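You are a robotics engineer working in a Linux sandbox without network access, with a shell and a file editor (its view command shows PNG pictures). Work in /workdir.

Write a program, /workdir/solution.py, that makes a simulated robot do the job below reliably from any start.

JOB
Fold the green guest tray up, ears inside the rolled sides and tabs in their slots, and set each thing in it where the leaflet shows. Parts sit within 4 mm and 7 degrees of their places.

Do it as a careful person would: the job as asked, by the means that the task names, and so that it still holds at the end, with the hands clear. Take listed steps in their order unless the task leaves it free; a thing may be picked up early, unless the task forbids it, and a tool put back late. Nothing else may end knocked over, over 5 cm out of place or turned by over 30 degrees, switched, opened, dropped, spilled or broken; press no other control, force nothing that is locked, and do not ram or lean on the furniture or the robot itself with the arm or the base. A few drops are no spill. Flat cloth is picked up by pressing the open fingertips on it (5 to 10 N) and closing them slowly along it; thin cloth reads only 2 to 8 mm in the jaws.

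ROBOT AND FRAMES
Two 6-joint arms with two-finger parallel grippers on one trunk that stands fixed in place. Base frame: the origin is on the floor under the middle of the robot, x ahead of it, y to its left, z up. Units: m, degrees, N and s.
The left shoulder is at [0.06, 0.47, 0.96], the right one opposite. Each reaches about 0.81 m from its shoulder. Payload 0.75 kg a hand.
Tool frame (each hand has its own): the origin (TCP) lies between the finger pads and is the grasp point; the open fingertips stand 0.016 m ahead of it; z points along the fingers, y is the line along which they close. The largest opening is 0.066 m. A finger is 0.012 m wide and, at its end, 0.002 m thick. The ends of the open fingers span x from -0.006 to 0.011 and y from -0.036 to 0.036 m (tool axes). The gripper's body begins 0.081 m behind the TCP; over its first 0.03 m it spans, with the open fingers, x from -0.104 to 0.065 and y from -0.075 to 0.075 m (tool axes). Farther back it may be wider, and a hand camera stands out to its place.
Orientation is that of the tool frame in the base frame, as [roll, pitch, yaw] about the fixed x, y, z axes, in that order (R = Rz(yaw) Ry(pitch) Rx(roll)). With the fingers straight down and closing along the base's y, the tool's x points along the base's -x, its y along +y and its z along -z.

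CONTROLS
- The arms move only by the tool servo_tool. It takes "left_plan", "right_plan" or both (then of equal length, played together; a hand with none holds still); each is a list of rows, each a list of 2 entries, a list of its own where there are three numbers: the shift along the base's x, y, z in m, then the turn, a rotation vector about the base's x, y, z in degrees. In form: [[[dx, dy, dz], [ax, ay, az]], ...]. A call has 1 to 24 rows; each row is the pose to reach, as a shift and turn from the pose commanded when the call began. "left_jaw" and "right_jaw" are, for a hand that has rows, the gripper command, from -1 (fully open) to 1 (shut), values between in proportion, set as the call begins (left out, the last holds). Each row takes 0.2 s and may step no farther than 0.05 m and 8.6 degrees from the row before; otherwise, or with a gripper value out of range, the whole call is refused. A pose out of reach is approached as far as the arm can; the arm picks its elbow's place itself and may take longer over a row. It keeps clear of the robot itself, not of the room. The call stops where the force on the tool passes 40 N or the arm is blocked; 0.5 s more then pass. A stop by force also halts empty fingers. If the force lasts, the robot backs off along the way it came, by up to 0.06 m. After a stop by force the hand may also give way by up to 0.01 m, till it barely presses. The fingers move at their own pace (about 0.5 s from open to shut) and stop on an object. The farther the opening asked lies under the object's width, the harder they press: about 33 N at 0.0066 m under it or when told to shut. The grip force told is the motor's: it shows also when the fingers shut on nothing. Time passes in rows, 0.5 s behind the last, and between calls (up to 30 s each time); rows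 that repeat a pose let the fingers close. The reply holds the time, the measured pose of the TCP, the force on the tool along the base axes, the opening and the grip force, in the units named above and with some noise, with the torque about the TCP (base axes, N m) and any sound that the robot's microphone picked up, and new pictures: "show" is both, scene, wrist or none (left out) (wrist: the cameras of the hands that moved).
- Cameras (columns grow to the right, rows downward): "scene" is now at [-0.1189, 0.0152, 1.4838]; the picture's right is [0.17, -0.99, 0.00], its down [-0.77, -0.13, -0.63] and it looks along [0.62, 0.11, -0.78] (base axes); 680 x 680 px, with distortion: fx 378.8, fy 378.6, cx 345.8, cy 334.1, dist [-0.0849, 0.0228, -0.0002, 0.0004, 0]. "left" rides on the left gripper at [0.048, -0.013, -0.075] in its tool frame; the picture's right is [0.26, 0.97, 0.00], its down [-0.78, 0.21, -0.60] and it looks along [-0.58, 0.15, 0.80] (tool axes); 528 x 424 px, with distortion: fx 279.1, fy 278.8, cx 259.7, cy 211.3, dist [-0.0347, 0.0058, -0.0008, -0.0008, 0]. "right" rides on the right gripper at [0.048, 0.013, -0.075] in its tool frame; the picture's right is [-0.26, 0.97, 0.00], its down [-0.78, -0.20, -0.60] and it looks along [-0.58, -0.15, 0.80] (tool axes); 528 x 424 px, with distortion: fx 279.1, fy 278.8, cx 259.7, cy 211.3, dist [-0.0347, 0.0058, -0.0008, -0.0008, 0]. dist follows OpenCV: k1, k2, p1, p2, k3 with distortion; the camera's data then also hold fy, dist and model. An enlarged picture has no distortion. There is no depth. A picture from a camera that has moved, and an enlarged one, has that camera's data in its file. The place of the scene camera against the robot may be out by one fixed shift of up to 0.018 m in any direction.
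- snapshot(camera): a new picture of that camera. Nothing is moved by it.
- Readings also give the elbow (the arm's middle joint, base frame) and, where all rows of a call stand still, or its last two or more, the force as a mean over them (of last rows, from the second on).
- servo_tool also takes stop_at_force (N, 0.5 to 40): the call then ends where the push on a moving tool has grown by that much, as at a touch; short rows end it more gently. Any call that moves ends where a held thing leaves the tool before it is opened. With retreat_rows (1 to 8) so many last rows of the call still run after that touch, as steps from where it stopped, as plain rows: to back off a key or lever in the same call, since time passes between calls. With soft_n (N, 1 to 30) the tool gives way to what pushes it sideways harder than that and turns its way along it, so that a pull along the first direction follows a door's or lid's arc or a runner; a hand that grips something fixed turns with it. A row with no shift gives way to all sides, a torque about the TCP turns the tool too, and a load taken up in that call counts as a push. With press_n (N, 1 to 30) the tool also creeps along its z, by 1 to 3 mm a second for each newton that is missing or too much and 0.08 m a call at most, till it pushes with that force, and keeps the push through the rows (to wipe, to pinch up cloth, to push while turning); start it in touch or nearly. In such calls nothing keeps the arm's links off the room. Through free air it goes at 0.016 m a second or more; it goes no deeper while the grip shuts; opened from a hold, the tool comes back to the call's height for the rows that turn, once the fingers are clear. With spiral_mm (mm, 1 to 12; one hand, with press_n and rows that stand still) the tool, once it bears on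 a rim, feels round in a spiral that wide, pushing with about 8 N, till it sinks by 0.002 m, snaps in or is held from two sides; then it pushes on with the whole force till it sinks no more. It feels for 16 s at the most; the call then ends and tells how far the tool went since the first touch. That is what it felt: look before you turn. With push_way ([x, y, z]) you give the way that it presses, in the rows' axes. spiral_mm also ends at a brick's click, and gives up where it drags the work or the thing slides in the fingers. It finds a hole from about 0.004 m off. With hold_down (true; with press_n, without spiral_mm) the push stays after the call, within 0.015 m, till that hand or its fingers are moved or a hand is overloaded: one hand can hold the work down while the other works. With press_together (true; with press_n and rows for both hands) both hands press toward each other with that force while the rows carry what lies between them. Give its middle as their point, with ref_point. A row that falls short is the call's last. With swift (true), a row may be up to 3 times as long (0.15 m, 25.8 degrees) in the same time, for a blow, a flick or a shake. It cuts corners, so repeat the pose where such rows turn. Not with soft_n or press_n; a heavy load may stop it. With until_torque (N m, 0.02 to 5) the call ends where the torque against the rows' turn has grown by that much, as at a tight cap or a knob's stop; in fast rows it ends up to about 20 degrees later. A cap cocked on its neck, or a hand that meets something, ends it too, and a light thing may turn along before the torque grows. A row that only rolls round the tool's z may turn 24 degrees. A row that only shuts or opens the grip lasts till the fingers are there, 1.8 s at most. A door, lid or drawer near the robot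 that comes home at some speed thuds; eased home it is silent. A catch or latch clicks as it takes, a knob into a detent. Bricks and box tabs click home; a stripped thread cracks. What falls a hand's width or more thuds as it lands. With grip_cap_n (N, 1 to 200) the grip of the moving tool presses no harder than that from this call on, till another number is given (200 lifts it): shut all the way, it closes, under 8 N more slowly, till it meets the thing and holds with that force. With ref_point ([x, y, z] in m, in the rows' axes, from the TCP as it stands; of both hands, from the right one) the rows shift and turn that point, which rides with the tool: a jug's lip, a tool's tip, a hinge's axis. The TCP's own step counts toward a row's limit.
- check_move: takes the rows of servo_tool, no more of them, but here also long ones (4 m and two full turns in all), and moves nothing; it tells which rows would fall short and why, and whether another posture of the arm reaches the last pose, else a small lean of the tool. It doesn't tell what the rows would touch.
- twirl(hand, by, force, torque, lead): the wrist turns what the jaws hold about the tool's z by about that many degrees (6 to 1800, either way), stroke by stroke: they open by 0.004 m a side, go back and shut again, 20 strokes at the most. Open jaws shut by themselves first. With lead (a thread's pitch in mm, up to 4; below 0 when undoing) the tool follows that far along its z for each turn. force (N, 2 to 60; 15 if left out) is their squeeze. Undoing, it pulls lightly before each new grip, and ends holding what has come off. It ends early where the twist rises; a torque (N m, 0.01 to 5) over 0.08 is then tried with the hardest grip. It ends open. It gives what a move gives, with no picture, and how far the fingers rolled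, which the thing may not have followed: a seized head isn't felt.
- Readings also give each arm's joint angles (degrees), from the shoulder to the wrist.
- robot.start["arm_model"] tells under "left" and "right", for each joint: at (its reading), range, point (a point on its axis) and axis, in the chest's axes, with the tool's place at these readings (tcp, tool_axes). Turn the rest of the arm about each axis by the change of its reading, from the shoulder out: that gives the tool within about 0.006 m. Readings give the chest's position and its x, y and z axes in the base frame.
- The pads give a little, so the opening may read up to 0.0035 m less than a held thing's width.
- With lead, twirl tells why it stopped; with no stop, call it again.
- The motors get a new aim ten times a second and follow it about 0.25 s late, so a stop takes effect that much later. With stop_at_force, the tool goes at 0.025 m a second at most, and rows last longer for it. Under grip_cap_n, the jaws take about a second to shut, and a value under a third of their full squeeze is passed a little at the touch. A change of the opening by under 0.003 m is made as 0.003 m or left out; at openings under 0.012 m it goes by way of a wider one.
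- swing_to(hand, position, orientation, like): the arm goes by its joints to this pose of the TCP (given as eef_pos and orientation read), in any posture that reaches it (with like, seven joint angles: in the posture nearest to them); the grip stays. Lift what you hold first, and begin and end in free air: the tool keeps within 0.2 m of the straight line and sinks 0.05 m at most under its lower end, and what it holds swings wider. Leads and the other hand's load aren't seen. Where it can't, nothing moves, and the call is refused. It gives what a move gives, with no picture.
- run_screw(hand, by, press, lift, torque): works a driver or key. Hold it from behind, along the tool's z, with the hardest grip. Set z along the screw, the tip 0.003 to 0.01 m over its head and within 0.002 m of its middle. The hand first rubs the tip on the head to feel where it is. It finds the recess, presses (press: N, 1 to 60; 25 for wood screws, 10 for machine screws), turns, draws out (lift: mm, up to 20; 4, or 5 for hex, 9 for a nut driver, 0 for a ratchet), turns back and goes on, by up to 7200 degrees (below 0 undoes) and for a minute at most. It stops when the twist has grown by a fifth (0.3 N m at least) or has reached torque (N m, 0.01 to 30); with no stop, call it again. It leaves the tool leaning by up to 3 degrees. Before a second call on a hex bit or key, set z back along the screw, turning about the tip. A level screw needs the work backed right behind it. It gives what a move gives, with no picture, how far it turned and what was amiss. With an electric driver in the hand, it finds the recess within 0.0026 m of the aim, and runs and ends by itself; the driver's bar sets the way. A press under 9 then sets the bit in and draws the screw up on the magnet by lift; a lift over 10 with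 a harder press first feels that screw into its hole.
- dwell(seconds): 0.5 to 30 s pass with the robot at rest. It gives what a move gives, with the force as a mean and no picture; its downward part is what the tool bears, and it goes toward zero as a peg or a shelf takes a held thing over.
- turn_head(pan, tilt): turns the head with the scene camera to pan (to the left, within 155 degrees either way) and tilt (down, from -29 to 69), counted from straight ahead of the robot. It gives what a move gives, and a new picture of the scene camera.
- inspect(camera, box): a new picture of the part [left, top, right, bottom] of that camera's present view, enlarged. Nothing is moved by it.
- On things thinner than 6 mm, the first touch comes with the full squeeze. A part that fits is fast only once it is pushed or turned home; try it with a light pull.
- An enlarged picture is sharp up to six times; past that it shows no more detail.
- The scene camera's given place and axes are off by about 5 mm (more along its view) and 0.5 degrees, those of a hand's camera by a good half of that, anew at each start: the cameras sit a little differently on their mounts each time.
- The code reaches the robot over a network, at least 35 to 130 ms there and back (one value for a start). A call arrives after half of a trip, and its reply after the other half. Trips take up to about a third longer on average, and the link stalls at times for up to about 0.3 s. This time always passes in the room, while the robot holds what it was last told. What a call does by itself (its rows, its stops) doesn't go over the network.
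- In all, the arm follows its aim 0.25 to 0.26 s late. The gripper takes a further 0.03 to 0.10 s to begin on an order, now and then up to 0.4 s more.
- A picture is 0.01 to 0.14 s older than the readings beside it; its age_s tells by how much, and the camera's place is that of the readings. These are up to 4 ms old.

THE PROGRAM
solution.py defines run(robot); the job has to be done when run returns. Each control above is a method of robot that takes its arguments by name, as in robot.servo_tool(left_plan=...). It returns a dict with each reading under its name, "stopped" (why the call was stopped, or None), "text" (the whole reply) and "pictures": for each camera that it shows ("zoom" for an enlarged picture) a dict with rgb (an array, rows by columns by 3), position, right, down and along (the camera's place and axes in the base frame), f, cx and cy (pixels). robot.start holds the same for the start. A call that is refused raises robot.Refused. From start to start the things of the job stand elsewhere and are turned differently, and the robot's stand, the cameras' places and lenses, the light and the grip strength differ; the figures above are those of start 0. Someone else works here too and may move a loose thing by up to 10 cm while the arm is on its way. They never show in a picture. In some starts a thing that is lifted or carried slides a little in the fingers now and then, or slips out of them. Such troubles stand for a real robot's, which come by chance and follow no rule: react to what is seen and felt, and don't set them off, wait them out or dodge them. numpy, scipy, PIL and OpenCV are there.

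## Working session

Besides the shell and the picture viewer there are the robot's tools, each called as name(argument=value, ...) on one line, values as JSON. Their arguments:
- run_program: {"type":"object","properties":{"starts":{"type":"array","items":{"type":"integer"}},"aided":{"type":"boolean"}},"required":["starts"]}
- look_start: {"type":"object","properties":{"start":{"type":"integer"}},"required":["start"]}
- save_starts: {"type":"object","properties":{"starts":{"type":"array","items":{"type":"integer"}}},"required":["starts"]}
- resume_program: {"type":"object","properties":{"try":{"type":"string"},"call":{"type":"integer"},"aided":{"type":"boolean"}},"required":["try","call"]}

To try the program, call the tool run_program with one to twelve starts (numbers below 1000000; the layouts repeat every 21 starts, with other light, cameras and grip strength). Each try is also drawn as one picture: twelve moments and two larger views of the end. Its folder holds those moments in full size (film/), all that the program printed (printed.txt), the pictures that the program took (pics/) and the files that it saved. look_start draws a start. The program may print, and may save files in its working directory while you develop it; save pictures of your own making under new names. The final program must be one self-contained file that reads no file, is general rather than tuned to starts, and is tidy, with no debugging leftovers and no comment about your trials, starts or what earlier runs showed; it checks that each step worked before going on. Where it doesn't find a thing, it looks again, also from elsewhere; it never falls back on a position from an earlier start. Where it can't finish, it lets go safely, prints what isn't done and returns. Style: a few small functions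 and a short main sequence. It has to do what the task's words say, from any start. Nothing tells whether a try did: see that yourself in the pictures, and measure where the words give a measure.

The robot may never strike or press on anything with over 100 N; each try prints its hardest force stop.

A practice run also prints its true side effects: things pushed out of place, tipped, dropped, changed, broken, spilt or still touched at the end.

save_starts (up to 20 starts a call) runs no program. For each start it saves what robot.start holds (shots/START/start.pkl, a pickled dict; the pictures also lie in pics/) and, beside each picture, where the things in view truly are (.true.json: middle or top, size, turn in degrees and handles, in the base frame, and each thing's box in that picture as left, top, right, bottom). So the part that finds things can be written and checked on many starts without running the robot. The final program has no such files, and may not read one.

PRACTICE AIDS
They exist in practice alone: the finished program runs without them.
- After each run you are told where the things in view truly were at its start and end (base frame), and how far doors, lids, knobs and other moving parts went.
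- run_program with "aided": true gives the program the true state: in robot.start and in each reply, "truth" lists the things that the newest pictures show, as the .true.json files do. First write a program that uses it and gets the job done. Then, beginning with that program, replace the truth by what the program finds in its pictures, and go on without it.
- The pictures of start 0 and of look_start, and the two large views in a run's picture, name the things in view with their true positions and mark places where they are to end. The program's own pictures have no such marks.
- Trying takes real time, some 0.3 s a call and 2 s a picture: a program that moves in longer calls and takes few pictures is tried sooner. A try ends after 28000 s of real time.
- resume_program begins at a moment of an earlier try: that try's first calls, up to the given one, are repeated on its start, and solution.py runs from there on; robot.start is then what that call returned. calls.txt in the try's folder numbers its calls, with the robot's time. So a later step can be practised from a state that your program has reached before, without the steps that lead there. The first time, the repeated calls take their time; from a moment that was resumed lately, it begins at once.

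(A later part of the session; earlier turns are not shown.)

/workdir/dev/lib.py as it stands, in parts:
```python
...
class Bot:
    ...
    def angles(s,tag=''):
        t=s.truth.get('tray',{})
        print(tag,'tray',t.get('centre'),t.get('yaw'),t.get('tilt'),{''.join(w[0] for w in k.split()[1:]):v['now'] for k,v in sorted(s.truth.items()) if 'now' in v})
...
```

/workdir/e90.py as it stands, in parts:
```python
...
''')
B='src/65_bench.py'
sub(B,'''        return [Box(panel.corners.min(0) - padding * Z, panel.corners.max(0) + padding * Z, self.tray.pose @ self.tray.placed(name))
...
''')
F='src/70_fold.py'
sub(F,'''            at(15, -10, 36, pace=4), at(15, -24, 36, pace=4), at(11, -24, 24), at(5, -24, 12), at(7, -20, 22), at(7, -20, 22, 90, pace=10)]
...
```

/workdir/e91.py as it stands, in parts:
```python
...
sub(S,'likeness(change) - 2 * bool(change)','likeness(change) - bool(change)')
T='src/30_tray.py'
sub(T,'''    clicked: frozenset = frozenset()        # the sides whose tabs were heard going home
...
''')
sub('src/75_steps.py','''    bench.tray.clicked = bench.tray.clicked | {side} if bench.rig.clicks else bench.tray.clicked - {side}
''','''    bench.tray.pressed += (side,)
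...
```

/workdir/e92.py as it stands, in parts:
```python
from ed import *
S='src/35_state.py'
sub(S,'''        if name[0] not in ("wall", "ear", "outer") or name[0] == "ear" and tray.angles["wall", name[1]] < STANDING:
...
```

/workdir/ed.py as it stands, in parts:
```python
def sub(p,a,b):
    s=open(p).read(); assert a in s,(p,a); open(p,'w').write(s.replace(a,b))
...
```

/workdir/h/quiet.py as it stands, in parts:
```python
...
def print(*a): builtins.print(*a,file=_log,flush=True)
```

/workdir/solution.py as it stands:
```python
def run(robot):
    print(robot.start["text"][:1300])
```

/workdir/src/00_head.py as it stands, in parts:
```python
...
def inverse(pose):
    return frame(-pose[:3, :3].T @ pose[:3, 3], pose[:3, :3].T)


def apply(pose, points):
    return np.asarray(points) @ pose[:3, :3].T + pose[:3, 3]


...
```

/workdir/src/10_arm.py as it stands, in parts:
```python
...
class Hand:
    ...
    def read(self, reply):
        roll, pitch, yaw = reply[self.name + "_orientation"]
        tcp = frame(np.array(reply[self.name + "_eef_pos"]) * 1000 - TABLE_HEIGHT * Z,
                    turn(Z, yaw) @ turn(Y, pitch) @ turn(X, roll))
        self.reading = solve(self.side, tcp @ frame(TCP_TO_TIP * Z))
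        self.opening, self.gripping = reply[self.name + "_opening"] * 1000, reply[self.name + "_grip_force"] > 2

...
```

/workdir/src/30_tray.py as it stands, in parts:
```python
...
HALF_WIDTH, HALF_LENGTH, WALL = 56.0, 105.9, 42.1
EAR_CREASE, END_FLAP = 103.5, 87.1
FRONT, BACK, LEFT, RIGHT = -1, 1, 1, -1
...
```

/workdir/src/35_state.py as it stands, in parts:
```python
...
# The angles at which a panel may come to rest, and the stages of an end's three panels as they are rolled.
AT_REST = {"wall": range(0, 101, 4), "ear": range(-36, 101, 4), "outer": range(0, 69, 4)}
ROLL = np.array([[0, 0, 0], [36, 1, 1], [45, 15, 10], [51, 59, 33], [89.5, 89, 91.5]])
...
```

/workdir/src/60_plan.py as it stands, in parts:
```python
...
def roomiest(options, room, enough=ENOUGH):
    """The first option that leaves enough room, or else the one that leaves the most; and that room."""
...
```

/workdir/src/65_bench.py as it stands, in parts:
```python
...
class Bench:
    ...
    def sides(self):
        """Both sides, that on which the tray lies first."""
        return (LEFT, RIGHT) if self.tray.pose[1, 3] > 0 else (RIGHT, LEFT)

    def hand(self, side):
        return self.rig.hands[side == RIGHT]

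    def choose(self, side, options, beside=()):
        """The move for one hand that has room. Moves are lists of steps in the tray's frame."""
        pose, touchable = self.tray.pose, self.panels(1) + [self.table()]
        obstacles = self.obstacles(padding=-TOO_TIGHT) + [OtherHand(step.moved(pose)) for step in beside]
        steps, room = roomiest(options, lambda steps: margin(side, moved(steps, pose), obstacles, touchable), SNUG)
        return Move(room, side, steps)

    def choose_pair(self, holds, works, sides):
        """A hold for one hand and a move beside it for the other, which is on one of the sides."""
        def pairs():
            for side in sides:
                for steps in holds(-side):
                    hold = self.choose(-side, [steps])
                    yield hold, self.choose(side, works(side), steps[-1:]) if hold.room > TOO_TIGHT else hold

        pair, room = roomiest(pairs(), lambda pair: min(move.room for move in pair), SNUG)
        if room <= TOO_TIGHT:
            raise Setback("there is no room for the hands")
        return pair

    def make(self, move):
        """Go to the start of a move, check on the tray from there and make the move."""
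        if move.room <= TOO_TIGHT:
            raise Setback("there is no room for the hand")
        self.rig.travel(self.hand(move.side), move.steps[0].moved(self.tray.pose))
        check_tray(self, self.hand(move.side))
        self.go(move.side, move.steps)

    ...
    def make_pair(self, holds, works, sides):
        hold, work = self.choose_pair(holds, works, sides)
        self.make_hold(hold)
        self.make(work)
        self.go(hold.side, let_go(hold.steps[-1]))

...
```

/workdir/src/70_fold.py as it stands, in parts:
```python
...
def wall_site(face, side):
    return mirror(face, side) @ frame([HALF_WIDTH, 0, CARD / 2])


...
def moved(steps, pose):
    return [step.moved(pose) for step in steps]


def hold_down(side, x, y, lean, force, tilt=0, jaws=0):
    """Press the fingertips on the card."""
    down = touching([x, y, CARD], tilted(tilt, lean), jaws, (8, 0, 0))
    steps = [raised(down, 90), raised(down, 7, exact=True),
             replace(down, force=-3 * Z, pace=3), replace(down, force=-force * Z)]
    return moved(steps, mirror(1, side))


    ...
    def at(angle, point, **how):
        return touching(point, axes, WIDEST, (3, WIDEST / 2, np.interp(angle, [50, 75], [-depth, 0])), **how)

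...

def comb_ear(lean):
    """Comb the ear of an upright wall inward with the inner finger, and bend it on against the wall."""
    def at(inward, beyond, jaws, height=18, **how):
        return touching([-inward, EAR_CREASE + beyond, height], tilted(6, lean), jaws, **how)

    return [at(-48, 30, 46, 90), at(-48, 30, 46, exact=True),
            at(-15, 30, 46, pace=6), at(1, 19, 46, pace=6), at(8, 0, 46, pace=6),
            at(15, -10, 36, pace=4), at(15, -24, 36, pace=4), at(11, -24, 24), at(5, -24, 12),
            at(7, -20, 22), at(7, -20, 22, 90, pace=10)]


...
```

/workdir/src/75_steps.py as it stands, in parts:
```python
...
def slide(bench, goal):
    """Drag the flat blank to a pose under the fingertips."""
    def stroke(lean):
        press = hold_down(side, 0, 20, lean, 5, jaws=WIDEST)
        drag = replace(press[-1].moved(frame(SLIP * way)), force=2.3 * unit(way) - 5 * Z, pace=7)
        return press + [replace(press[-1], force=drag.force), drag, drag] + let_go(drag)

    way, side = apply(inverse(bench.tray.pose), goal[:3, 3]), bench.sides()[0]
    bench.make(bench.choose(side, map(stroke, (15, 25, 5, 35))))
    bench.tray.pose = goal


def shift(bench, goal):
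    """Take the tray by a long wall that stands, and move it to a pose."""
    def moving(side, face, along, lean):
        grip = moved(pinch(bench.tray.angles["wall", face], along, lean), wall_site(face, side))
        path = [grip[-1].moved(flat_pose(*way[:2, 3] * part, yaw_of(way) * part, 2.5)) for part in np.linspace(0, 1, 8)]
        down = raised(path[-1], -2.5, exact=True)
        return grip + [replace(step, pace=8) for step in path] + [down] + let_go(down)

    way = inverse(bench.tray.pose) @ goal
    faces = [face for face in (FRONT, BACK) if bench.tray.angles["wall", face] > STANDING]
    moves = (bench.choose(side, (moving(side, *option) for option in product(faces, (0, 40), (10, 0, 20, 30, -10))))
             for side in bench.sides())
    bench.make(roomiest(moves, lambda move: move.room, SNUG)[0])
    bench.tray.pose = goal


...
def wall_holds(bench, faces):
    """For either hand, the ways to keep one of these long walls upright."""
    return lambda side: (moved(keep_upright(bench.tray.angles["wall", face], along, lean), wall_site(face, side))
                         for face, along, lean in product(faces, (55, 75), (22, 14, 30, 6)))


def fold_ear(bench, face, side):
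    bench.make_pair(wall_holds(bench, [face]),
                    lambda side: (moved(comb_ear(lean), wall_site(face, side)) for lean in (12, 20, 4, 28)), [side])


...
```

```bash
cd /workdir && cp -r src src_bak_1230 && python3 - <<'E'
exec(open('ed.py').read())
sub('src/75_steps.py','''    def stroke(lean):
        press = hold_down(side, 0, 20, lean, 5, jaws=WIDEST)''','''    def stroke(side, lean):
        press = hold_down(side, 0, 20, lean, 5, jaws=WIDEST)''')
sub('src/75_steps.py','''    way, side = apply(inverse(bench.tray.pose), goal[:3, 3]), bench.sides()[0]
    bench.make(bench.choose(side, map(stroke, (15, 25, 5, 35))))
''','''    way = apply(inverse(bench.tray.pose), goal[:3, 3])
    bench.make(bench.choose_hand(lambda side: (stroke(side, lean) for lean in (15, 25, 5, 35))))
''')
sub('src/75_steps.py','''    moves = (bench.choose(side, (moving(side, *option) for option in product(faces, (0, 40), (10, 0, 20, 30, -10))))
             for side in bench.sides())
    bench.make(roomiest(moves, lambda move: move.room, SNUG)[0])
''','''    options = list(product(faces, (0, 40), (10, 0, 20, 30, -10)))
    bench.make(bench.choose_hand(lambda side: (moving(side, *option) for option in options)))
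''')
sub('src/65_bench.py','''    def choose_pair(self''','''    def choose_hand(self, options):
        """The move that has room, among the options of either hand."""
        return roomiest((self.choose(side, options(side)) for side in self.sides()), lambda move: move.room, SNUG)[0]

    def choose_pair(self''')
sub('src/70_fold.py','def comb_ear(lean):','def comb_ear(angle, lean):')
sub('src/70_fold.py','''    return [at(-48, 30, 46, 90), at(-48, 30, 46, exact=True),
''','''    splay = max(-EAR_LENGTH * sin(angle) - 15, 0)       # the finger has to come down outside the ear's tip
    return [at(-48 - splay / 2, 30, 46 - splay, 90), at(-48 - splay / 2, 30, 46 - splay, exact=True),
''')
sub('src/30_tray.py','EAR_CREASE, END_FLAP = 103.5, 87.1','EAR_CREASE, EAR_LENGTH, END_FLAP = 103.5, 51.7, 87.1')
sub('src/75_steps.py','''    bench.make_pair(wall_holds(bench, [face]),
                    lambda side: (moved(comb_ear(lean), wall_site(face, side)) for lean in (12, 20, 4, 28)), [side])
''','''    angle, site = bench.tray.angles["ear", face, side], wall_site(face, side)
    bench.make_pair(wall_holds(bench, [face]),
                    lambda side: (moved(comb_ear(angle, lean), site) for lean in (12, 20, 4, 28)), [side])
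''')
sub('src/35_state.py','"ear": range(-36, 101, 4)','"ear": range(-52, 101, 4)')
E
awk 'length>120 {print FILENAME": "FNR}' src/*.py; cat t33.py; cat t73.py
```

```text
exec(open('dv.py').read())
LOG=[]
_choose=Bench.choose
def choose(self,side,options,beside=()):
    options=list(options); m=_choose(self,side,options,beside); m.k=[x is m.steps for x in options].index(True); m.beside=beside; return m
def make(self,m):
    obs=self.obstacles(padding=8)+[OtherHand(st.moved(self.tray.pose)) for st in m.beside]
    LOG.append('LR'[m.side<0]+str(m.k)+('/'+why(m.side,moved(m.steps,self.tray.pose),obs,self.panels(1)+[self.table()]) if m.room<2 else ''))
Bench.choose,Bench.make=choose,make
def carry(b,plan): t=plan.thing; LOG.append('%s(%d,%d)r%d'%(t.name.split()[-1][:4],plan.goal[0,3]-b.edge,plan.goal[1,3],plan.room)); t.pose=plan.goal
def look(b): pass
def one(s):
    b=true_bench(s%100); b.tray.printed=BACK if s>=100 or s==13 else FRONT; b.place=folding_place(b); out='%d e%d y%d'%(s,b.edge,b.place[1,3]); t0=time.time()
    def up(d): b.tray.angles=b.tray.angles|d
    def wrapf(n,f,eff):
        def g(b,*a):
            LOG.append('|'+n)
            if 'fold' in sys.argv: f(b,*a)
            eff(*a)
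        return g
    G=globals()
    if 'orig' not in G: G['orig']={n:G[n] for n in 'slide shift fold_wall crease_back_wall fold_ear crease_end roll_end'.split()}
    def setp(g): b.tray.pose=g
    def lock(s): up({('outer',s):90,('top',s):90,('inner',s):90,('wall',1):89,('wall',-1):89}); b.tray.clicked=b.tray.clicked|{s}
    for n,sh,eff in (('slide','S',setp),('shift','M',setp),('fold_wall','F',lambda f:up({('wall',f):88,('ear',f,1):-12,('ear',f,-1):-12})),('crease_back_wall','CB',lambda:up({('wall',1):22})),
        ('fold_ear','E',lambda f,s:up({('ear',f,s):86})),('crease_end','CE',lambda s:up({('outer',s):36})),('roll_end','L',lock)):
        G[n]=wrapf(sh,orig[n],eff)
    LOG.clear()
    try:
        for _ in range(40):
            if advance(b) or b.tray.finished and 'fill' not in sys.argv: break
    except Setback as e: LOG.append('SETBACK '+str(e))
    return out+' '+' '.join(l for l in LOG if 'fold' in sys.argv or l[0]!='|')+' %.0fs'%(time.time()-t0)
from multiprocessing import Pool
with Pool(2) as p:
    for o in p.imap(one,eval(sys.argv[1])): print(o,flush=True)
exec(open('dv.py').read())
def angs(a): return ' '.join('%.0f'%v for k,v in a.items() if k!='base')
from multiprocessing import Pool
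def one(run):
    D=[d for d in load(run) if d['kind']=='scene']; out=[]
    for a,b in zip(D,D[1:]):
        t=Tray(a['belief'][0].copy(),dict(a['belief'][1]),b['clicked'])
        if t.finished: break
        if b['tag'].startswith(('slide','shift')): t.pose=b['belief'][0].copy()
        th=leaflet_things()
        for x in th: x.pose=a['believed'][x.name]
        v=view_of(b); s=measure_tray(v,t,th); T=b['tray'][1]
        e=[max(abs(t.angles[k]-T[k]) for k in PANELS if k[0]==n) for n in('wall','ear','outer')]+[max(abs(t.rolled(q)-Tray(0,T).rolled(q)) for q in(1,-1))]
        out.append(e+[apart(t.pose,b['tray'][0])[0]])
        if max(e)>12: print(b['run'],b['n'],b['tag'],'%.2f'%s,angs(t.angles),' TRUE',angs(T),flush=True)
    return out
runs=[f.split('/')[-2] for r in sys.argv[1:] for f in sorted(glob.glob('runs/%s*/data.pkl'%r))]
with Pool(2) as p: E=np.array(sum(p.map(one,runs),[]))
print(len(E),'mean',E.mean(0),'95',np.percentile(E,95,axis=0),'max',E.max(0))
```

```bash
cd /workdir && sed -i "s/('ear',f,1):-12,('ear',f,-1):-12/('ear',f,1):-34,('ear',f,-1):-34/" t33.py && time OMP_NUM_THREADS=1 python3 t33.py "range(20)" fold | cut -c1-330
```

```text
0 e350 y20 mout(220,-200)r8 |S L0 |F R0 L6 |M L0 |CB R0 L2 |F R0 L9 |E R0 L3 |E R0 L3 |E L0 R1 |E L0 R0/0:hand@8 |CE L0 |CE R0 |L R0 L0 |L L0 R0 8s
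1 e350 y60 tin(140,387)r8 box(160,-163)r8 |S L0 |F R0 L6 |M L0 |CB L0 R9/1:hi1@32 |F R0 L9 |E R0 L3 |E R0 L3 |E L0 R1 |E L0 R1/-1:box10@1 |CE L0 |CE R1 |L R0 L0 |L L0 R0 20s
2 e350 y0 |S R0 |F L0 R6 |M R0 |CB L0 R2 |F L0 R14 |E R0 L1 |E R0 L0/0:hand@8 |E L0 R1 |E L0 R3 |CE L0 |CE R0 |L R0 L0 |L L0 R0 7s
3 e350 y0 mout(230,-190)r8 |S L0 |F L0 R6 |M R0 |CB L0 R2 |F L0 R14 |E R0 L1 |E R0 L3 |E L0 R1 |E L0 R0/0:hand@8 |CE L0 |CE R0 |L R0 L0 |L L0 R0 9s
4 e300 y80 mout(210,-146)r8 box(80,-156)r8 |S L0 |F R0 L17 |M L0 |CB R0 L0 |F R0 L9 |E R0 L3 |E R0 L3 |E L0 R1 |E L0 R0/0:hand@8 |CE L0 |CE R1 |L R0 L0 |L L0 R0 16s
5 e300 y-25 soap(50,218)r8 |S R0 |F L0 R6 |M R0 |CB L0 R2 |F L0 R9 |E R0 L1/1:lo4@1 |E R0 L3 |E L0 R3/0:lo4@1 |E L0 R3 |CE L0 |CE R0 |L R0 L0 |L L0 R0 9s
6 e250 y-20 |S R0 |F R0 L29 |M R0 |CB L0 R4 |F L0 R9 |E R0 L0/0:hand@8 |E R0 L3 |E L0 R0/0:hand@8 |E L0 R3 |CE L0 |CE R0 |L R0 L0 |L L0 R0 28s
7 e350 y-60 soap(90,181)r8 |S R0 |F L0 R1 |M R0 |CB R0 L9/1:hi1@32 |F L0 R9 |E R0 L1 |E R0 L3 |E L0 R3 |E L0 R1 |CE L1 |CE R0 |L R0 L0 |L L0 R0 18s
8 e300 y-15 |S R0 |F L0 R5 |M R0 |CB L0 R2 |F L0 R9 |E R0 L1/1:lo4@1 |E R0 L3 |E L0 R3/0:lo4@1 |E L0 R3 |CE L0 |CE R0 |L R0 L0 |L L0 R0 7s
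9 e300 y40 loti(100,318)r8 mout(200,-202)r8 |S L0 |F R0 L8 |M L0 |CB R0 L0 |F R0 L9 |E R0 L3/1:lo4@1 |E R0 L3 |E L0 R1 |E L0 R1 |CE L0 |CE R0 |L R0 L0 |L L0 R0 15s
10 e350 y25 |S L0 |F R0 L5 |M L0 |CB R0 L2 |F R0 L9 |E R0 L3 |E R0 L3 |E L0 R1 |E L0 R1 |CE L0 |CE R0 |L R0 L0 |L L0 R0 7s
11 e250 y90 mout(210,-169)r8 box(60,-149)r8 |S L0 |F L0 R29 |M L0 |CB R0 L0 |F R0 L9 |E R0 L0/0:hand@8 |E R0 L2/-4:hand@5 |E L0 R0/0:hand@8 |E L0 R1/0:box1@1 |CE L2 |CE R1 |L R0 L0 |L L0 R0 31s
12 e350 y30 |S R1 |F R0 L2 |M L0 |CB R0 L0 |F R0 L9 |E R0 L3 |E R0 L1/0:box9@1 |E L0 R1 |E L0 R3 |CE L0 |CE R0 |L R0 L0 |L L0 R0 7s
13 e300 y40 mout(200,-203)r8 |S L0 |F R0 L13 |CB R0 L0 |F R0 L9 |E R0 L3/0:lo4@1 |E R0 L3 |E L0 R1 |E L0 R1 |CE L0 |CE R0 |L R0 L0 |L L0 R0 9s
14 e350 y-30 |S R0 |F L0 R5 |M R0 |CB L0 R0 |F L0 R9 |E R0 L1 |E R0 L3 |E L0 R3 |E L0 R3 |CE L0 |CE R0 |L R0 L0 |L L0 R0 7s
15 e300 y-30 |S R0 |F L0 R6 |M R0 |CB L0 R0 |F L0 R9 |E R0 L1 |E R0 L3 |E L0 R3/0:lo4@1 |E L0 R3 |CE L0 |CE R0 |L R0 L0 |L L0 R0 8s
16 e300 y5 box(100,-234)r8 |S L0 |F R0 L9 |M L0 |CB R0 L4 |F R0 L9 |E R0 L1/0:lo4@1 |E R0 L3 |E L0 R1/0:lo4@1 |E L0 R3 |CE L0 |CE R0 |L R0 L0 |L L0 R0 15s
17 e300 y80 box(60,-161)r7 |S L0 |F R0 L6 |M L0 |CB R0 L0 |F R0 L9 |E R0 L3 |E R0 L3 |E L0 R1 |E L0 R3 |CE L0 |CE R1 |L R0 L0 |L L0 R0 10s
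18 e350 y-30 |S R0 |F L0 R6 |M R0 |CB L0 R0 |F L0 R9 |E R0 L1 |E R0 L3 |E L0 R3 |E L0 R3 |CE L0 |CE R0 |L R0 L0 |L L0 R0 7s
19 e300 y-80 |S R0 |F L0 R13 |CB L0 R0 |F L0 R9 |E R0 L1 |E R0 L3 |E L0 R3 |E L0 R3 |CE L1 |CE R0 |L R0 L0 |L L0 R0 6s
real	2m7.226s
user	3m55.346s
sys	0m11.632s
```

```bash
cd /workdir && time OMP_NUM_THREADS=1 python3 t73.py 081 071_start5 | cut -c1-200
```

```text
105 mean [0.81 0.86 0.62 0.58 0.79] 95 [1.9  1.6  1.58 1.3  1.41] max [2.6  2.7  1.9  2.3  2.13]
real	6m40.200s
user	11m38.649s
sys	0m3.829s
```

```bash
cd /workdir && ./build.sh && wc -l solution.py && python -c "import ast;ast.parse(open('solution.py').read());print('ok')" && diff <(cat sol_1110.py) solution.py; cat chk.py; cat build.sh
```

```text
1977 solution.py
ok
552c552
< EAR_CREASE, END_FLAP = 103.5, 87.1
---
> EAR_CREASE, EAR_LENGTH, END_FLAP = 103.5, 51.7, 87.1
746c746
< AT_REST = {"wall": range(0, 101, 4), "ear": range(-36, 101, 4), "outer": range(0, 69, 4)}
---
> AT_REST = {"wall": range(0, 101, 4), "ear": range(-52, 101, 4), "outer": range(0, 69, 4)}
1213a1214,1217
>     def choose_hand(self, options):
>         """The move that has room, among the options of either hand."""
>         return roomiest((self.choose(side, options(side)) for side in self.sides()), lambda move: move.room, SNUG)[0]
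> 
1483c1487
< def comb_ear(lean):
---
> def comb_ear(angle, lean):
1488c1492,1493
<     return [at(-48, 30, 46, 90), at(-48, 30, 46, exact=True),
---
>     splay = max(-EAR_LENGTH * sin(angle) - 15, 0)       # the finger has to come down outside the ear's tip
>     return [at(-48 - splay / 2, 30, 46 - splay, 90), at(-48 - splay / 2, 30, 46 - splay, exact=True),
1544c1549
<     def stroke(lean):
---
>     def stroke(side, lean):
1549,1550c1554,1555
<     way, side = apply(inverse(bench.tray.pose), goal[:3, 3]), bench.sides()[0]
<     bench.make(bench.choose(side, map(stroke, (15, 25, 5, 35))))
---
>     way = apply(inverse(bench.tray.pose), goal[:3, 3])
>     bench.make(bench.choose_hand(lambda side: (stroke(side, lean) for lean in (15, 25, 5, 35))))
1564,1566c1569,1570
<     moves = (bench.choose(side, (moving(side, *option) for option in product(faces, (0, 40), (10, 0, 20, 30, -10))))
<              for side in bench.sides())
<     bench.make(roomiest(moves, lambda move: move.room, SNUG)[0])
---
>     options = list(product(faces, (0, 40), (10, 0, 20, 30, -10)))
>     bench.make(bench.choose_hand(lambda side: (moving(side, *option) for option in options)))
1612a1617
>     angle, site = bench.tray.angles["ear", face, side], wall_site(face, side)
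1614c1619
<                     lambda side: (moved(comb_ear(lean), wall_site(face, side)) for lean in (12, 20, 4, 28)), [side])
---
>                     lambda side: (moved(comb_ear(angle, lean), site) for lean in (12, 20, 4, 28)), [side])
import numpy as np,sys
PL={'mouth':(28,55),'lotion':(28,0),'soap':(-26,42),'pads':(-26,-42),'tin':(26,-55)}
def check(s,tray,*th):
    a=np.radians(tray[2]+90); R=np.array([[np.cos(a),np.sin(a)],[-np.sin(a),np.cos(a)]]); o=[]
    for (n,p),t in zip(PL.items(),th):
        e=R@(np.array(t[:2])-tray[:2])-p; o.append('%s %.1f'%(n,np.hypot(*e))+(' %+d'%((t[2]-tray[2]+90)%180-90) if len(t)>2 else ''))
    print(s,' | '.join(o))
#!/bin/bash
# build.sh [dev scripts]: all of src, then the harness and the given dev scripts
cd /workdir
if [ -z "$1" ]; then cat src/*.py > solution.py; else cat src/*.py h/harness.py > solution.py; for f in "$@"; do cat h/$f.py >> solution.py; done; fi
python3 -m py_compile solution.py
```

run_program(starts=[104,105,106,107,108,109,110,111,113,116,117,118])

```text
start 104: the program ran to its end; ended at 1532 s after 612 calls; force stops 0; side effects: none; picture: runs/084_start104/film.png
truly, at the start (base frame, m): green guest tray middle [0.438, 0.021, 0.741], turned -98.0 degrees; mouthwash middle [0.347, -0.198, 0.776], turned 103.0 degrees; hand lotion middle [0.594, 0.28, 0.776], turned 170.0 degrees; guest soap middle [0.433, 0.272, 0.751], turned 5.0 degrees; cotton pad box middle [0.463, -0.252, 0.752], turned 146.0 degrees; lip balm tin middle [0.533, 0.266, 0.75], turned -163.0 degrees; green guest tray right wall top middle [0.418, -0.128, 0.741], turned to -0.0 degrees (shut 90.0, open 0.0); green guest tray right inner wall middle [0.415, -0.151, 0.741], turned to -0.0 degrees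 (shut 90.0, open 0.0); green guest tray right outer wall middle [0.421, -0.105, 0.741], turned to 0.0 degrees (shut 90.0, open 0.0); green guest tray right front ear middle [0.346, -0.095, 0.741], turned to 0.0 degrees (shut 90.0, open 0.0); green guest tray right back ear middle [0.496, -0.115, 0.741], turned to 0.0 degrees (shut 90.0, open 0.0); guest tray leaflet middle [0.607, -0.03, 0.888], turned -90.0 degrees; green guest tray front wall middle [0.361, 0.031, 0.741], turned to -0.0 degrees (shut 90.0, open 0.0); back plate middle [0.472, 0.665, 0.769], turned -90.0 degrees; green guest tray back wall middle [0.514, 0.011, 0.741], turned to -0.0 degrees (shut 90.0, open 0.0); large flush button middle [0.372, 0.515, 0.761], turned -90.0 degrees
truly, at the end (base frame, m): green guest tray middle [0.387, 0.002, 0.741], turned -91.0 degrees; mouthwash middle [0.415, 0.057, 0.778], turned -122.0 degrees; hand lotion middle [0.415, 0.003, 0.778], turned -115.0 degrees; guest soap middle [0.363, 0.047, 0.753], turned 91.0 degrees; cotton pad box middle [0.361, -0.04, 0.754], turned 90.0 degrees; lip balm tin middle [0.411, -0.054, 0.752], turned -179.0 degrees; small flush button middle [0.372, 0.442, 0.761], turned -90.0 degrees; large flush button middle [0.372, 0.515, 0.761], turned -90.0 degrees; small trim ring middle [0.372, 0.369, 0.754], turned -90.0 degrees; cover plate middle [0.496, 0.431, 0.767], turned -90.0 degrees; back plate middle [0.472, 0.665, 0.769], turned -90.0 degrees; flush plate board middle [0.502, 0.655, 0.749], turned -90.0 degrees; flush plate leaflet middle [0.634, 0.595, 0.897], turned -90.0 degrees; green guest tray left wall top middle [0.388, 0.106, 0.783], turned to 88.9 degrees (shut 90.0, open 0.0); green guest tray right wall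 top middle [0.385, -0.102, 0.783], turned to 89.1 degrees (shut 90.0, open 0.0); green guest tray left front ear middle [0.356, 0.106, 0.761], turned to 89.5 degrees (shut 90.0, open 0.0)
truly, parts that move: green guest tray right wall top turns from 90 (shut) to 0 (open) degrees: -0 at the start, -0 to 101.9 on the way, 89.1 at the end; green guest tray right inner wall turns from 90 (shut) to 0 (open) degrees: -0 at the start, -0 to 100.5 on the way, 91.2 at the end; green guest tray right outer wall turns from 90 (shut) to 0 (open) degrees: 0 at the start, 0 to 89.8 on the way, 89.4 at the end; green guest tray right front ear turns from 90 (shut) to 0 (open) degrees: 0 at the start, -27.8 to 162.2 on the way, 89.5 at the end; green guest tray right back ear turns from 90 (shut) to 0 (open) degrees: 0 at the start, -27.8 to 169 on the way, 89.5 at the end; green guest tray front wall turns from 90 (shut) to 0 (open) degrees: -0 at the start, -0 to 148.5 on the way, 89.8 at the end; green guest tray back wall turns from 90 (shut) to 0 (open) degrees: -0 at the start, -0 to 148.7 on the way, 89.8 at the end; green guest tray left inner wall turns from 90 (shut) to 0 (open) degrees: -0 at the start, -0 to 107.7 on the way, 90.9 at the end
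The tray is folded and filled.

start 105: the program ran to its end; ended at 1517 s after 563 calls; force stops 0; side effects: none; picture: runs/084_start105/film.png
truly, at the start (base frame, m): green guest tray middle [0.501, 0.098, 0.741], turned -87.0 degrees; mouthwash middle [0.408, -0.202, 0.776], turned 123.0 degrees; hand lotion middle [0.691, 0.339, 0.776], turned 162.0 degrees; guest soap middle [0.435, 0.325, 0.751], turned -99.0 degrees; cotton pad box middle [0.506, -0.201, 0.752], turned -158.0 degrees; lip balm tin middle [0.567, 0.317, 0.75], turned -67.0 degrees; green guest tray left front ear middle [0.419, 0.221, 0.741], turned to -0.0 degrees (shut 90.0, open 0.0); green guest tray left inner wall middle [0.492, 0.271, 0.741], turned to -0.0 degrees (shut 90.0, open 0.0); small trim ring middle [0.422, 0.419, 0.754], turned -90.0 degrees; green guest tray left wall top middle [0.493, 0.248, 0.741], turned to -0.0 degrees (shut 90.0, open 0.0); green guest tray left outer wall middle [0.495, 0.225, 0.741], turned to 0.0 degrees (shut 90.0, open 0.0); small flush button middle [0.422, 0.492, 0.761], turned -90.0 degrees; green guest tray left back ear middle [0.57, 0.229, 0.741], turned to 0.0 degrees (shut 90.0, open 0.0); cover plate middle [0.546, 0.481, 0.767], turned -90.0 degrees; green guest tray right front ear middle [0.433, -0.033, 0.741], turned to 0.0 degrees (shut 90.0, open 0.0); green guest tray front wall middle [0.424, 0.094, 0.741], turned to -0.0 degrees (shut 90.0, open 0.0)
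truly, at the end (base frame, m): green guest tray middle [0.422, 0.032, 0.741], turned -90.0 degrees; mouthwash middle [0.45, 0.088, 0.778], turned 137.0 degrees; hand lotion middle [0.449, 0.032, 0.778], turned 161.0 degrees; guest soap middle [0.397, 0.074, 0.753], turned -90.0 degrees; cotton pad box middle [0.395, -0.012, 0.754], turned -90.0 degrees; lip balm tin middle [0.447, -0.023, 0.752], turned 37.0 degrees; small flush button middle [0.422, 0.492, 0.761], turned -90.0 degrees; small trim ring middle [0.422, 0.419, 0.754], turned -90.0 degrees; large flush button middle [0.422, 0.565, 0.761], turned -90.0 degrees; cover plate middle [0.546, 0.481, 0.767], turned -90.0 degrees; green guest tray left wall top middle [0.422, 0.135, 0.783], turned to 89.1 degrees (shut 90.0, open 0.0); green guest tray left front ear middle [0.39, 0.135, 0.761], turned to 89.5 degrees (shut 90.0, open 0.0); green guest tray left outer wall middle [0.422, 0.138, 0.762], turned to 89.4 degrees (shut 90.0, open 0.0); back plate middle [0.522, 0.715, 0.769], turned -90.0 degrees; green guest tray left inner wall middle [0.422, 0.133, 0.763], turned to 90.8 degrees (shut 90.0, open 0.0); flush plate board middle [0.552, 0.705, 0.749], turned -90.0 degrees
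truly, parts that move: green guest tray left front ear turns from 90 (shut) to 0 (open) degrees: -0 at the start, -12 to 160.4 on the way, 89.5 at the end; green guest tray left inner wall turns from 90 (shut) to 0 (open) degrees: -0 at the start, -0 to 106.8 on the way, 90.8 at the end; green guest tray left wall top turns from 90 (shut) to 0 (open) degrees: -0 at the start, -0 to 103.4 on the way, 89.1 at the end; green guest tray left outer wall turns from 90 (shut) to 0 (open) degrees: 0 at the start, -0.2 to 90.3 on the way, 89.4 at the end; green guest tray left back ear turns from 90 (shut) to 0 (open) degrees: 0 at the start, -11.5 to 168.3 on the way, 89.5 at the end; green guest tray right front ear turns from 90 (shut) to 0 (open) degrees: 0 at the start, -12 to 164.7 on the way, 89.5 at the end; green guest tray front wall turns from 90 (shut) to 0 (open) degrees: -0 at the start, -0 to 143.1 on the way, 89.4 at the end; green guest tray back wall turns from 90 (shut) to 0 (open) degrees: -0 at the start, -0 to 142.7 on the way, 90.3 at the end
Setback: the hand lotion is not where it was
The tray is folded and filled.

start 106: the program ran to its end; ended at 1625 s after 624 calls; force stops 0; side effects: none; picture: runs/084_start106/film.png
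truly, at the start (base frame, m): green guest tray middle [0.485, 0.152, 0.741], turned -77.0 degrees; mouthwash middle [0.588, -0.129, 0.776], turned -104.0 degrees; hand lotion middle [0.578, 0.352, 0.776], turned -33.0 degrees; guest soap middle [0.398, 0.375, 0.751], turned 139.0 degrees; cotton pad box middle [0.467, -0.155, 0.752], turned -108.0 degrees; lip balm tin middle [0.487, 0.361, 0.751], turned -159.0 degrees; green guest tray right front ear middle [0.441, 0.01, 0.741], turned to -0.0 degrees (shut 90.0, open 0.0); green guest tray right inner wall middle [0.525, -0.017, 0.741], turned to -0.0 degrees (shut 90.0, open 0.0); green guest tray right wall top middle [0.519, 0.006, 0.741], turned to -0.0 degrees (shut 90.0, open 0.0); green guest tray right outer wall middle [0.514, 0.028, 0.741], turned to 0.0 degrees (shut 90.0, open 0.0); green guest tray left front ear middle [0.382, 0.258, 0.741], turned to -0.0 degrees (shut 90.0, open 0.0); green guest tray front wall middle [0.41, 0.134, 0.741], turned to -0.0 degrees (shut 90.0, open 0.0); green guest tray left outer wall middle [0.455, 0.275, 0.741], turned to -0.0 degrees (shut 90.0, open 0.0); green guest tray left wall top middle [0.45, 0.298, 0.741], turned to -0.0 degrees (shut 90.0, open 0.0); green guest tray left inner wall middle [0.445, 0.32, 0.741], turned to -0.0 degrees (shut 90.0, open 0.0); green guest tray right back ear middle [0.588, 0.045, 0.741], turned to 0.0 degrees (shut 90.0, open 0.0)
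truly, at the end (base frame, m): green guest tray middle [0.421, 0.075, 0.741], turned -91.0 degrees; mouthwash middle [0.449, 0.13, 0.778], turned -75.0 degrees; hand lotion middle [0.449, 0.073, 0.778], turned -33.0 degrees; guest soap middle [0.395, 0.117, 0.753], turned 89.0 degrees; cotton pad box middle [0.393, 0.034, 0.754], turned 88.0 degrees; lip balm tin middle [0.448, 0.019, 0.752], turned -87.0 degrees; small trim ring middle [0.422, 0.469, 0.754], turned -90.0 degrees; small flush button middle [0.422, 0.542, 0.761], turned -90.0 degrees; large flush button middle [0.422, 0.615, 0.761], turned -90.0 degrees; cover plate middle [0.546, 0.531, 0.767], turned -90.0 degrees; green guest tray left wall top middle [0.423, 0.179, 0.783], turned to 89.1 degrees (shut 90.0, open 0.0); green guest tray left outer wall middle [0.423, 0.181, 0.762], turned to 89.3 degrees (shut 90.0, open 0.0); green guest tray left inner wall middle [0.423, 0.176, 0.763], turned to 90.4 degrees (shut 90.0, open 0.0); back plate middle [0.522, 0.765, 0.769], turned -90.0 degrees; green guest tray front wall middle [0.365, 0.076, 0.762], turned to 89.4 degrees (shut 90.0, open 0.0); flush plate leaflet middle [0.684, 0.695, 0.897], turned -90.0 degrees
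truly, parts that move: green guest tray right front ear turns from 90 (shut) to 0 (open) degrees: -0 at the start, -26.6 to 164.3 on the way, 89.5 at the end; green guest tray right inner wall turns from 90 (shut) to 0 (open) degrees: -0 at the start, -0 to 107.2 on the way, 90.3 at the end; green guest tray right wall top turns from 90 (shut) to 0 (open) degrees: -0 at the start, -0 to 102.2 on the way, 90.1 at the end; green guest tray right outer wall turns from 90 (shut) to 0 (open) degrees: 0 at the start, 0 to 89.7 on the way, 89.4 at the end; green guest tray left front ear turns from 90 (shut) to 0 (open) degrees: -0 at the start, -26.6 to 164.3 on the way, 89.5 at the end; green guest tray front wall turns from 90 (shut) to 0 (open) degrees: -0 at the start, -0 to 148.1 on the way, 89.4 at the end; green guest tray left outer wall turns from 90 (shut) to 0 (open) degrees: -0 at the start, -0 to 89.7 on the way, 89.3 at the end; green guest tray left wall top turns from 90 (shut) to 0 (open) degrees: -0 at the start, -0 to 100.9 on the way, 89.1 at the end
Setback: the guest soap is not where it was
The tray is folded and filled.

start 107: the program ran to its end; ended at 1591 s after 635 calls; force stops 0; side effects: none; picture: runs/084_start107/film.png
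truly, at the start (base frame, m): green guest tray middle [0.465, -0.042, 0.741], turned -83.0 degrees; mouthwash middle [0.572, -0.307, 0.776], turned 107.0 degrees; hand lotion middle [0.568, 0.231, 0.776], turned -153.0 degrees; guest soap middle [0.426, 0.232, 0.751], turned 4.0 degrees; cotton pad box middle [0.477, -0.285, 0.752], turned 148.0 degrees; lip balm tin middle [0.505, 0.22, 0.75], turned -16.0 degrees; green guest tray left front ear middle [0.374, 0.075, 0.741], turned to -0.0 degrees (shut 90.0, open 0.0); green guest tray right front ear middle [0.406, -0.178, 0.741], turned to 0.0 degrees (shut 90.0, open 0.0); green guest tray left inner wall middle [0.443, 0.13, 0.741], turned to -0.0 degrees (shut 90.0, open 0.0); green guest tray left wall top middle [0.446, 0.107, 0.741], turned to -0.0 degrees (shut 90.0, open 0.0); green guest tray left outer wall middle [0.449, 0.084, 0.741], turned to 0.0 degrees (shut 90.0, open 0.0); green guest tray front wall middle [0.388, -0.052, 0.741], turned to -0.0 degrees (shut 90.0, open 0.0); green guest tray right outer wall middle [0.481, -0.168, 0.741], turned to 0.0 degrees (shut 90.0, open 0.0); green guest tray right wall top middle [0.484, -0.191, 0.741], turned to -0.0 degrees (shut 90.0, open 0.0); small trim ring middle [0.422, 0.319, 0.754], turned -90.0 degrees; green guest tray right inner wall middle [0.487, -0.214, 0.741], turned to -0.0 degrees (shut 90.0, open 0.0)
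truly, at the end (base frame, m): green guest tray middle [0.421, -0.003, 0.741], turned -91.0 degrees; mouthwash middle [0.451, 0.053, 0.778], turned -105.0 degrees; hand lotion middle [0.45, -0.002, 0.778], turned -64.0 degrees; guest soap middle [0.396, 0.04, 0.753], turned 90.0 degrees; cotton pad box middle [0.395, -0.045, 0.754], turned 89.0 degrees; lip balm tin middle [0.447, -0.057, 0.752], turned -50.0 degrees; large flush button middle [0.422, 0.465, 0.761], turned -90.0 degrees; small flush button middle [0.422, 0.392, 0.761], turned -90.0 degrees; small trim ring middle [0.422, 0.319, 0.754], turned -90.0 degrees; cover plate middle [0.546, 0.381, 0.767], turned -90.0 degrees; back plate middle [0.522, 0.615, 0.769], turned -90.0 degrees; flush plate board middle [0.552, 0.605, 0.749], turned -90.0 degrees; flush plate leaflet middle [0.684, 0.545, 0.897], turned -90.0 degrees; green guest tray right wall top middle [0.42, -0.107, 0.783], turned to 89.3 degrees (shut 90.0, open 0.0); green guest tray right front ear middle [0.388, -0.107, 0.76], turned to 89.5 degrees (shut 90.0, open 0.0); green guest tray right outer wall middle [0.42, -0.109, 0.762], turned to 89.4 degrees (shut 90.0, open 0.0)
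truly, parts that move: green guest tray left front ear turns from 90 (shut) to 0 (open) degrees: -0 at the start, -27.7 to 163.7 on the way, 89.5 at the end; green guest tray right front ear turns from 90 (shut) to 0 (open) degrees: 0 at the start, -27.7 to 163.1 on the way, 89.5 at the end; green guest tray left inner wall turns from 90 (shut) to 0 (open) degrees: -0 at the start, -0 to 107.4 on the way, 92.1 at the end; green guest tray left wall top turns from 90 (shut) to 0 (open) degrees: -0 at the start, -0 to 101 on the way, 87.7 at the end; green guest tray left outer wall turns from 90 (shut) to 0 (open) degrees: 0 at the start, 0 to 89.7 on the way, 89.4 at the end; green guest tray front wall turns from 90 (shut) to 0 (open) degrees: -0 at the start, -0 to 149.3 on the way, 90.1 at the end; green guest tray right outer wall turns from 90 (shut) to 0 (open) degrees: 0 at the start, 0 to 89.6 on the way, 89.4 at the end; green guest tray right wall top turns from 90 (shut) to 0 (open) degrees: -0 at the start, -0 to 102.1 on the way, 89.3 at the end
The tray is folded and filled.

start 108: the program ran to its end; ended at 1526 s after 611 calls; force stops 0; side effects: none; picture: runs/084_start108/film.png
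truly, at the start (base frame, m): green guest tray middle [0.468, 0.07, 0.741], turned -94.0 degrees; mouthwash middle [0.406, -0.169, 0.776], turned -83.0 degrees; hand lotion middle [0.38, 0.304, 0.776], turned -148.0 degrees; guest soap middle [0.435, 0.32, 0.751], turned -90.0 degrees; cotton pad box middle [0.636, -0.182, 0.752], turned 111.0 degrees; lip balm tin middle [0.547, 0.316, 0.75], turned -134.0 degrees; green guest tray right front ear middle [0.385, -0.052, 0.741], turned to 0.0 degrees (shut 90.0, open 0.0); green guest tray right wall top middle [0.458, -0.08, 0.741], turned to -0.0 degrees (shut 90.0, open 0.0); green guest tray right inner wall middle [0.457, -0.103, 0.741], turned to -0.0 degrees (shut 90.0, open 0.0); green guest tray right outer wall middle [0.46, -0.057, 0.741], turned to 0.0 degrees (shut 90.0, open 0.0); green guest tray left front ear middle [0.402, 0.202, 0.741], turned to -0.0 degrees (shut 90.0, open 0.0); green guest tray front wall middle [0.392, 0.075, 0.741], turned to -0.0 degrees (shut 90.0, open 0.0); green guest tray left outer wall middle [0.477, 0.196, 0.741], turned to 0.0 degrees (shut 90.0, open 0.0); green guest tray left wall top middle [0.478, 0.22, 0.741], turned to -0.0 degrees (shut 90.0, open 0.0); green guest tray right back ear middle [0.535, -0.062, 0.741], turned to 0.0 degrees (shut 90.0, open 0.0); green guest tray left inner wall middle [0.48, 0.243, 0.741], turned to -0.0 degrees (shut 90.0, open 0.0)
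truly, at the end (base frame, m): green guest tray middle [0.415, 0.004, 0.741], turned -88.0 degrees; mouthwash middle [0.443, 0.061, 0.778], turned -64.0 degrees; hand lotion middle [0.443, 0.006, 0.778], turned -26.0 degrees; guest soap middle [0.39, 0.045, 0.753], turned -88.0 degrees; cotton pad box middle [0.392, -0.039, 0.754], turned 92.0 degrees; lip balm tin middle [0.442, -0.051, 0.752], turned 167.0 degrees; small flush button middle [0.422, 0.492, 0.761], turned -90.0 degrees; small trim ring middle [0.422, 0.419, 0.754], turned -90.0 degrees; large flush button middle [0.422, 0.565, 0.761], turned -90.0 degrees; cover plate middle [0.546, 0.481, 0.767], turned -90.0 degrees; back plate middle [0.522, 0.715, 0.769], turned -90.0 degrees; green guest tray left wall top middle [0.412, 0.107, 0.783], turned to 89.4 degrees (shut 90.0, open 0.0); flush plate board middle [0.552, 0.705, 0.749], turned -90.0 degrees; green guest tray right wall top middle [0.418, -0.1, 0.783], turned to 88.6 degrees (shut 90.0, open 0.0); green guest tray left front ear middle [0.38, 0.106, 0.761], turned to 89.5 degrees (shut 90.0, open 0.0); green guest tray left outer wall middle [0.412, 0.11, 0.762], turned to 89.4 degrees (shut 90.0, open 0.0)
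truly, parts that move: green guest tray right front ear turns from 90 (shut) to 0 (open) degrees: 0 at the start, -19.6 to 163.8 on the way, 89.5 at the end; green guest tray right wall top turns from 90 (shut) to 0 (open) degrees: -0 at the start, -0 to 101.3 on the way, 88.6 at the end; green guest tray right inner wall turns from 90 (shut) to 0 (open) degrees: -0 at the start, -0 to 102.4 on the way, 91.8 at the end; green guest tray right outer wall turns from 90 (shut) to 0 (open) degrees: 0 at the start, 0 to 89.6 on the way, 89.4 at the end; green guest tray left front ear turns from 90 (shut) to 0 (open) degrees: -0 at the start, -19.6 to 162.7 on the way, 89.5 at the end; green guest tray front wall turns from 90 (shut) to 0 (open) degrees: -0 at the start, -0 to 145.7 on the way, 89.7 at the end; green guest tray left outer wall turns from 90 (shut) to 0 (open) degrees: 0 at the start, 0 to 90 on the way, 89.4 at the end; green guest tray left wall top turns from 90 (shut) to 0 (open) degrees: -0 at the start, -0 to 100.8 on the way, 89.4 at the end
Setback: stopped in row 8 (right hand): the held thing left the tool; the commanded pose is now the measured one
The tray is folded and filled.

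start 109: the program ran to its end; ended at 1763 s after 662 calls; force stops 0; side effects: none; picture: runs/084_start109/film.png
truly, at the start (base frame, m): green guest tray middle [0.442, 0.091, 0.741], turned -104.0 degrees; mouthwash middle [0.473, -0.149, 0.776], turned -122.0 degrees; hand lotion middle [0.62, 0.345, 0.776], turned 85.0 degrees; guest soap middle [0.356, 0.34, 0.751], turned -107.0 degrees; cotton pad box middle [0.382, -0.145, 0.752], turned -36.0 degrees; lip balm tin middle [0.473, 0.372, 0.75], turned -105.0 degrees; green guest tray right front ear middle [0.338, -0.014, 0.741], turned to 0.0 degrees (shut 90.0, open 0.0); green guest tray right wall top middle [0.405, -0.055, 0.741], turned to -0.0 degrees (shut 90.0, open 0.0); green guest tray right outer wall middle [0.411, -0.032, 0.741], turned to 0.0 degrees (shut 90.0, open 0.0); green guest tray right inner wall middle [0.399, -0.077, 0.741], turned to -0.0 degrees (shut 90.0, open 0.0); green guest tray left front ear middle [0.401, 0.233, 0.741], turned to -0.0 degrees (shut 90.0, open 0.0); green guest tray right back ear middle [0.484, -0.051, 0.741], turned to 0.0 degrees (shut 90.0, open 0.0); green guest tray front wall middle [0.368, 0.11, 0.741], turned to -0.0 degrees (shut 90.0, open 0.0); green guest tray left outer wall middle [0.474, 0.214, 0.741], turned to 0.0 degrees (shut 90.0, open 0.0); green guest tray left wall top middle [0.48, 0.236, 0.741], turned to -0.0 degrees (shut 90.0, open 0.0); green guest tray left inner wall middle [0.485, 0.258, 0.741], turned to -0.0 degrees (shut 90.0, open 0.0)
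truly, at the end (base frame, m): green guest tray middle [0.39, 0.087, 0.741], turned -91.0 degrees; mouthwash middle [0.42, 0.143, 0.778], turned -29.0 degrees; hand lotion middle [0.416, 0.087, 0.778], turned 129.0 degrees; guest soap middle [0.366, 0.129, 0.753], turned -91.0 degrees; cotton pad box middle [0.364, 0.047, 0.754], turned 88.0 degrees; lip balm tin middle [0.414, 0.032, 0.752], turned -116.0 degrees; small trim ring middle [0.372, 0.469, 0.754], turned -90.0 degrees; small flush button middle [0.372, 0.542, 0.761], turned -90.0 degrees; large flush button middle [0.372, 0.615, 0.761], turned -90.0 degrees; cover plate middle [0.496, 0.531, 0.767], turned -90.0 degrees; green guest tray left wall top middle [0.392, 0.191, 0.783], turned to 87.7 degrees (shut 90.0, open 0.0); green guest tray left front ear middle [0.36, 0.192, 0.761], turned to 89.5 degrees (shut 90.0, open 0.0); green guest tray left outer wall middle [0.392, 0.193, 0.762], turned to 89.4 degrees (shut 90.0, open 0.0); green guest tray left inner wall middle [0.392, 0.189, 0.763], turned to 92.2 degrees (shut 90.0, open 0.0); flush plate leaflet middle [0.634, 0.695, 0.897], turned -90.0 degrees; back plate middle [0.472, 0.765, 0.769], turned -90.0 degrees
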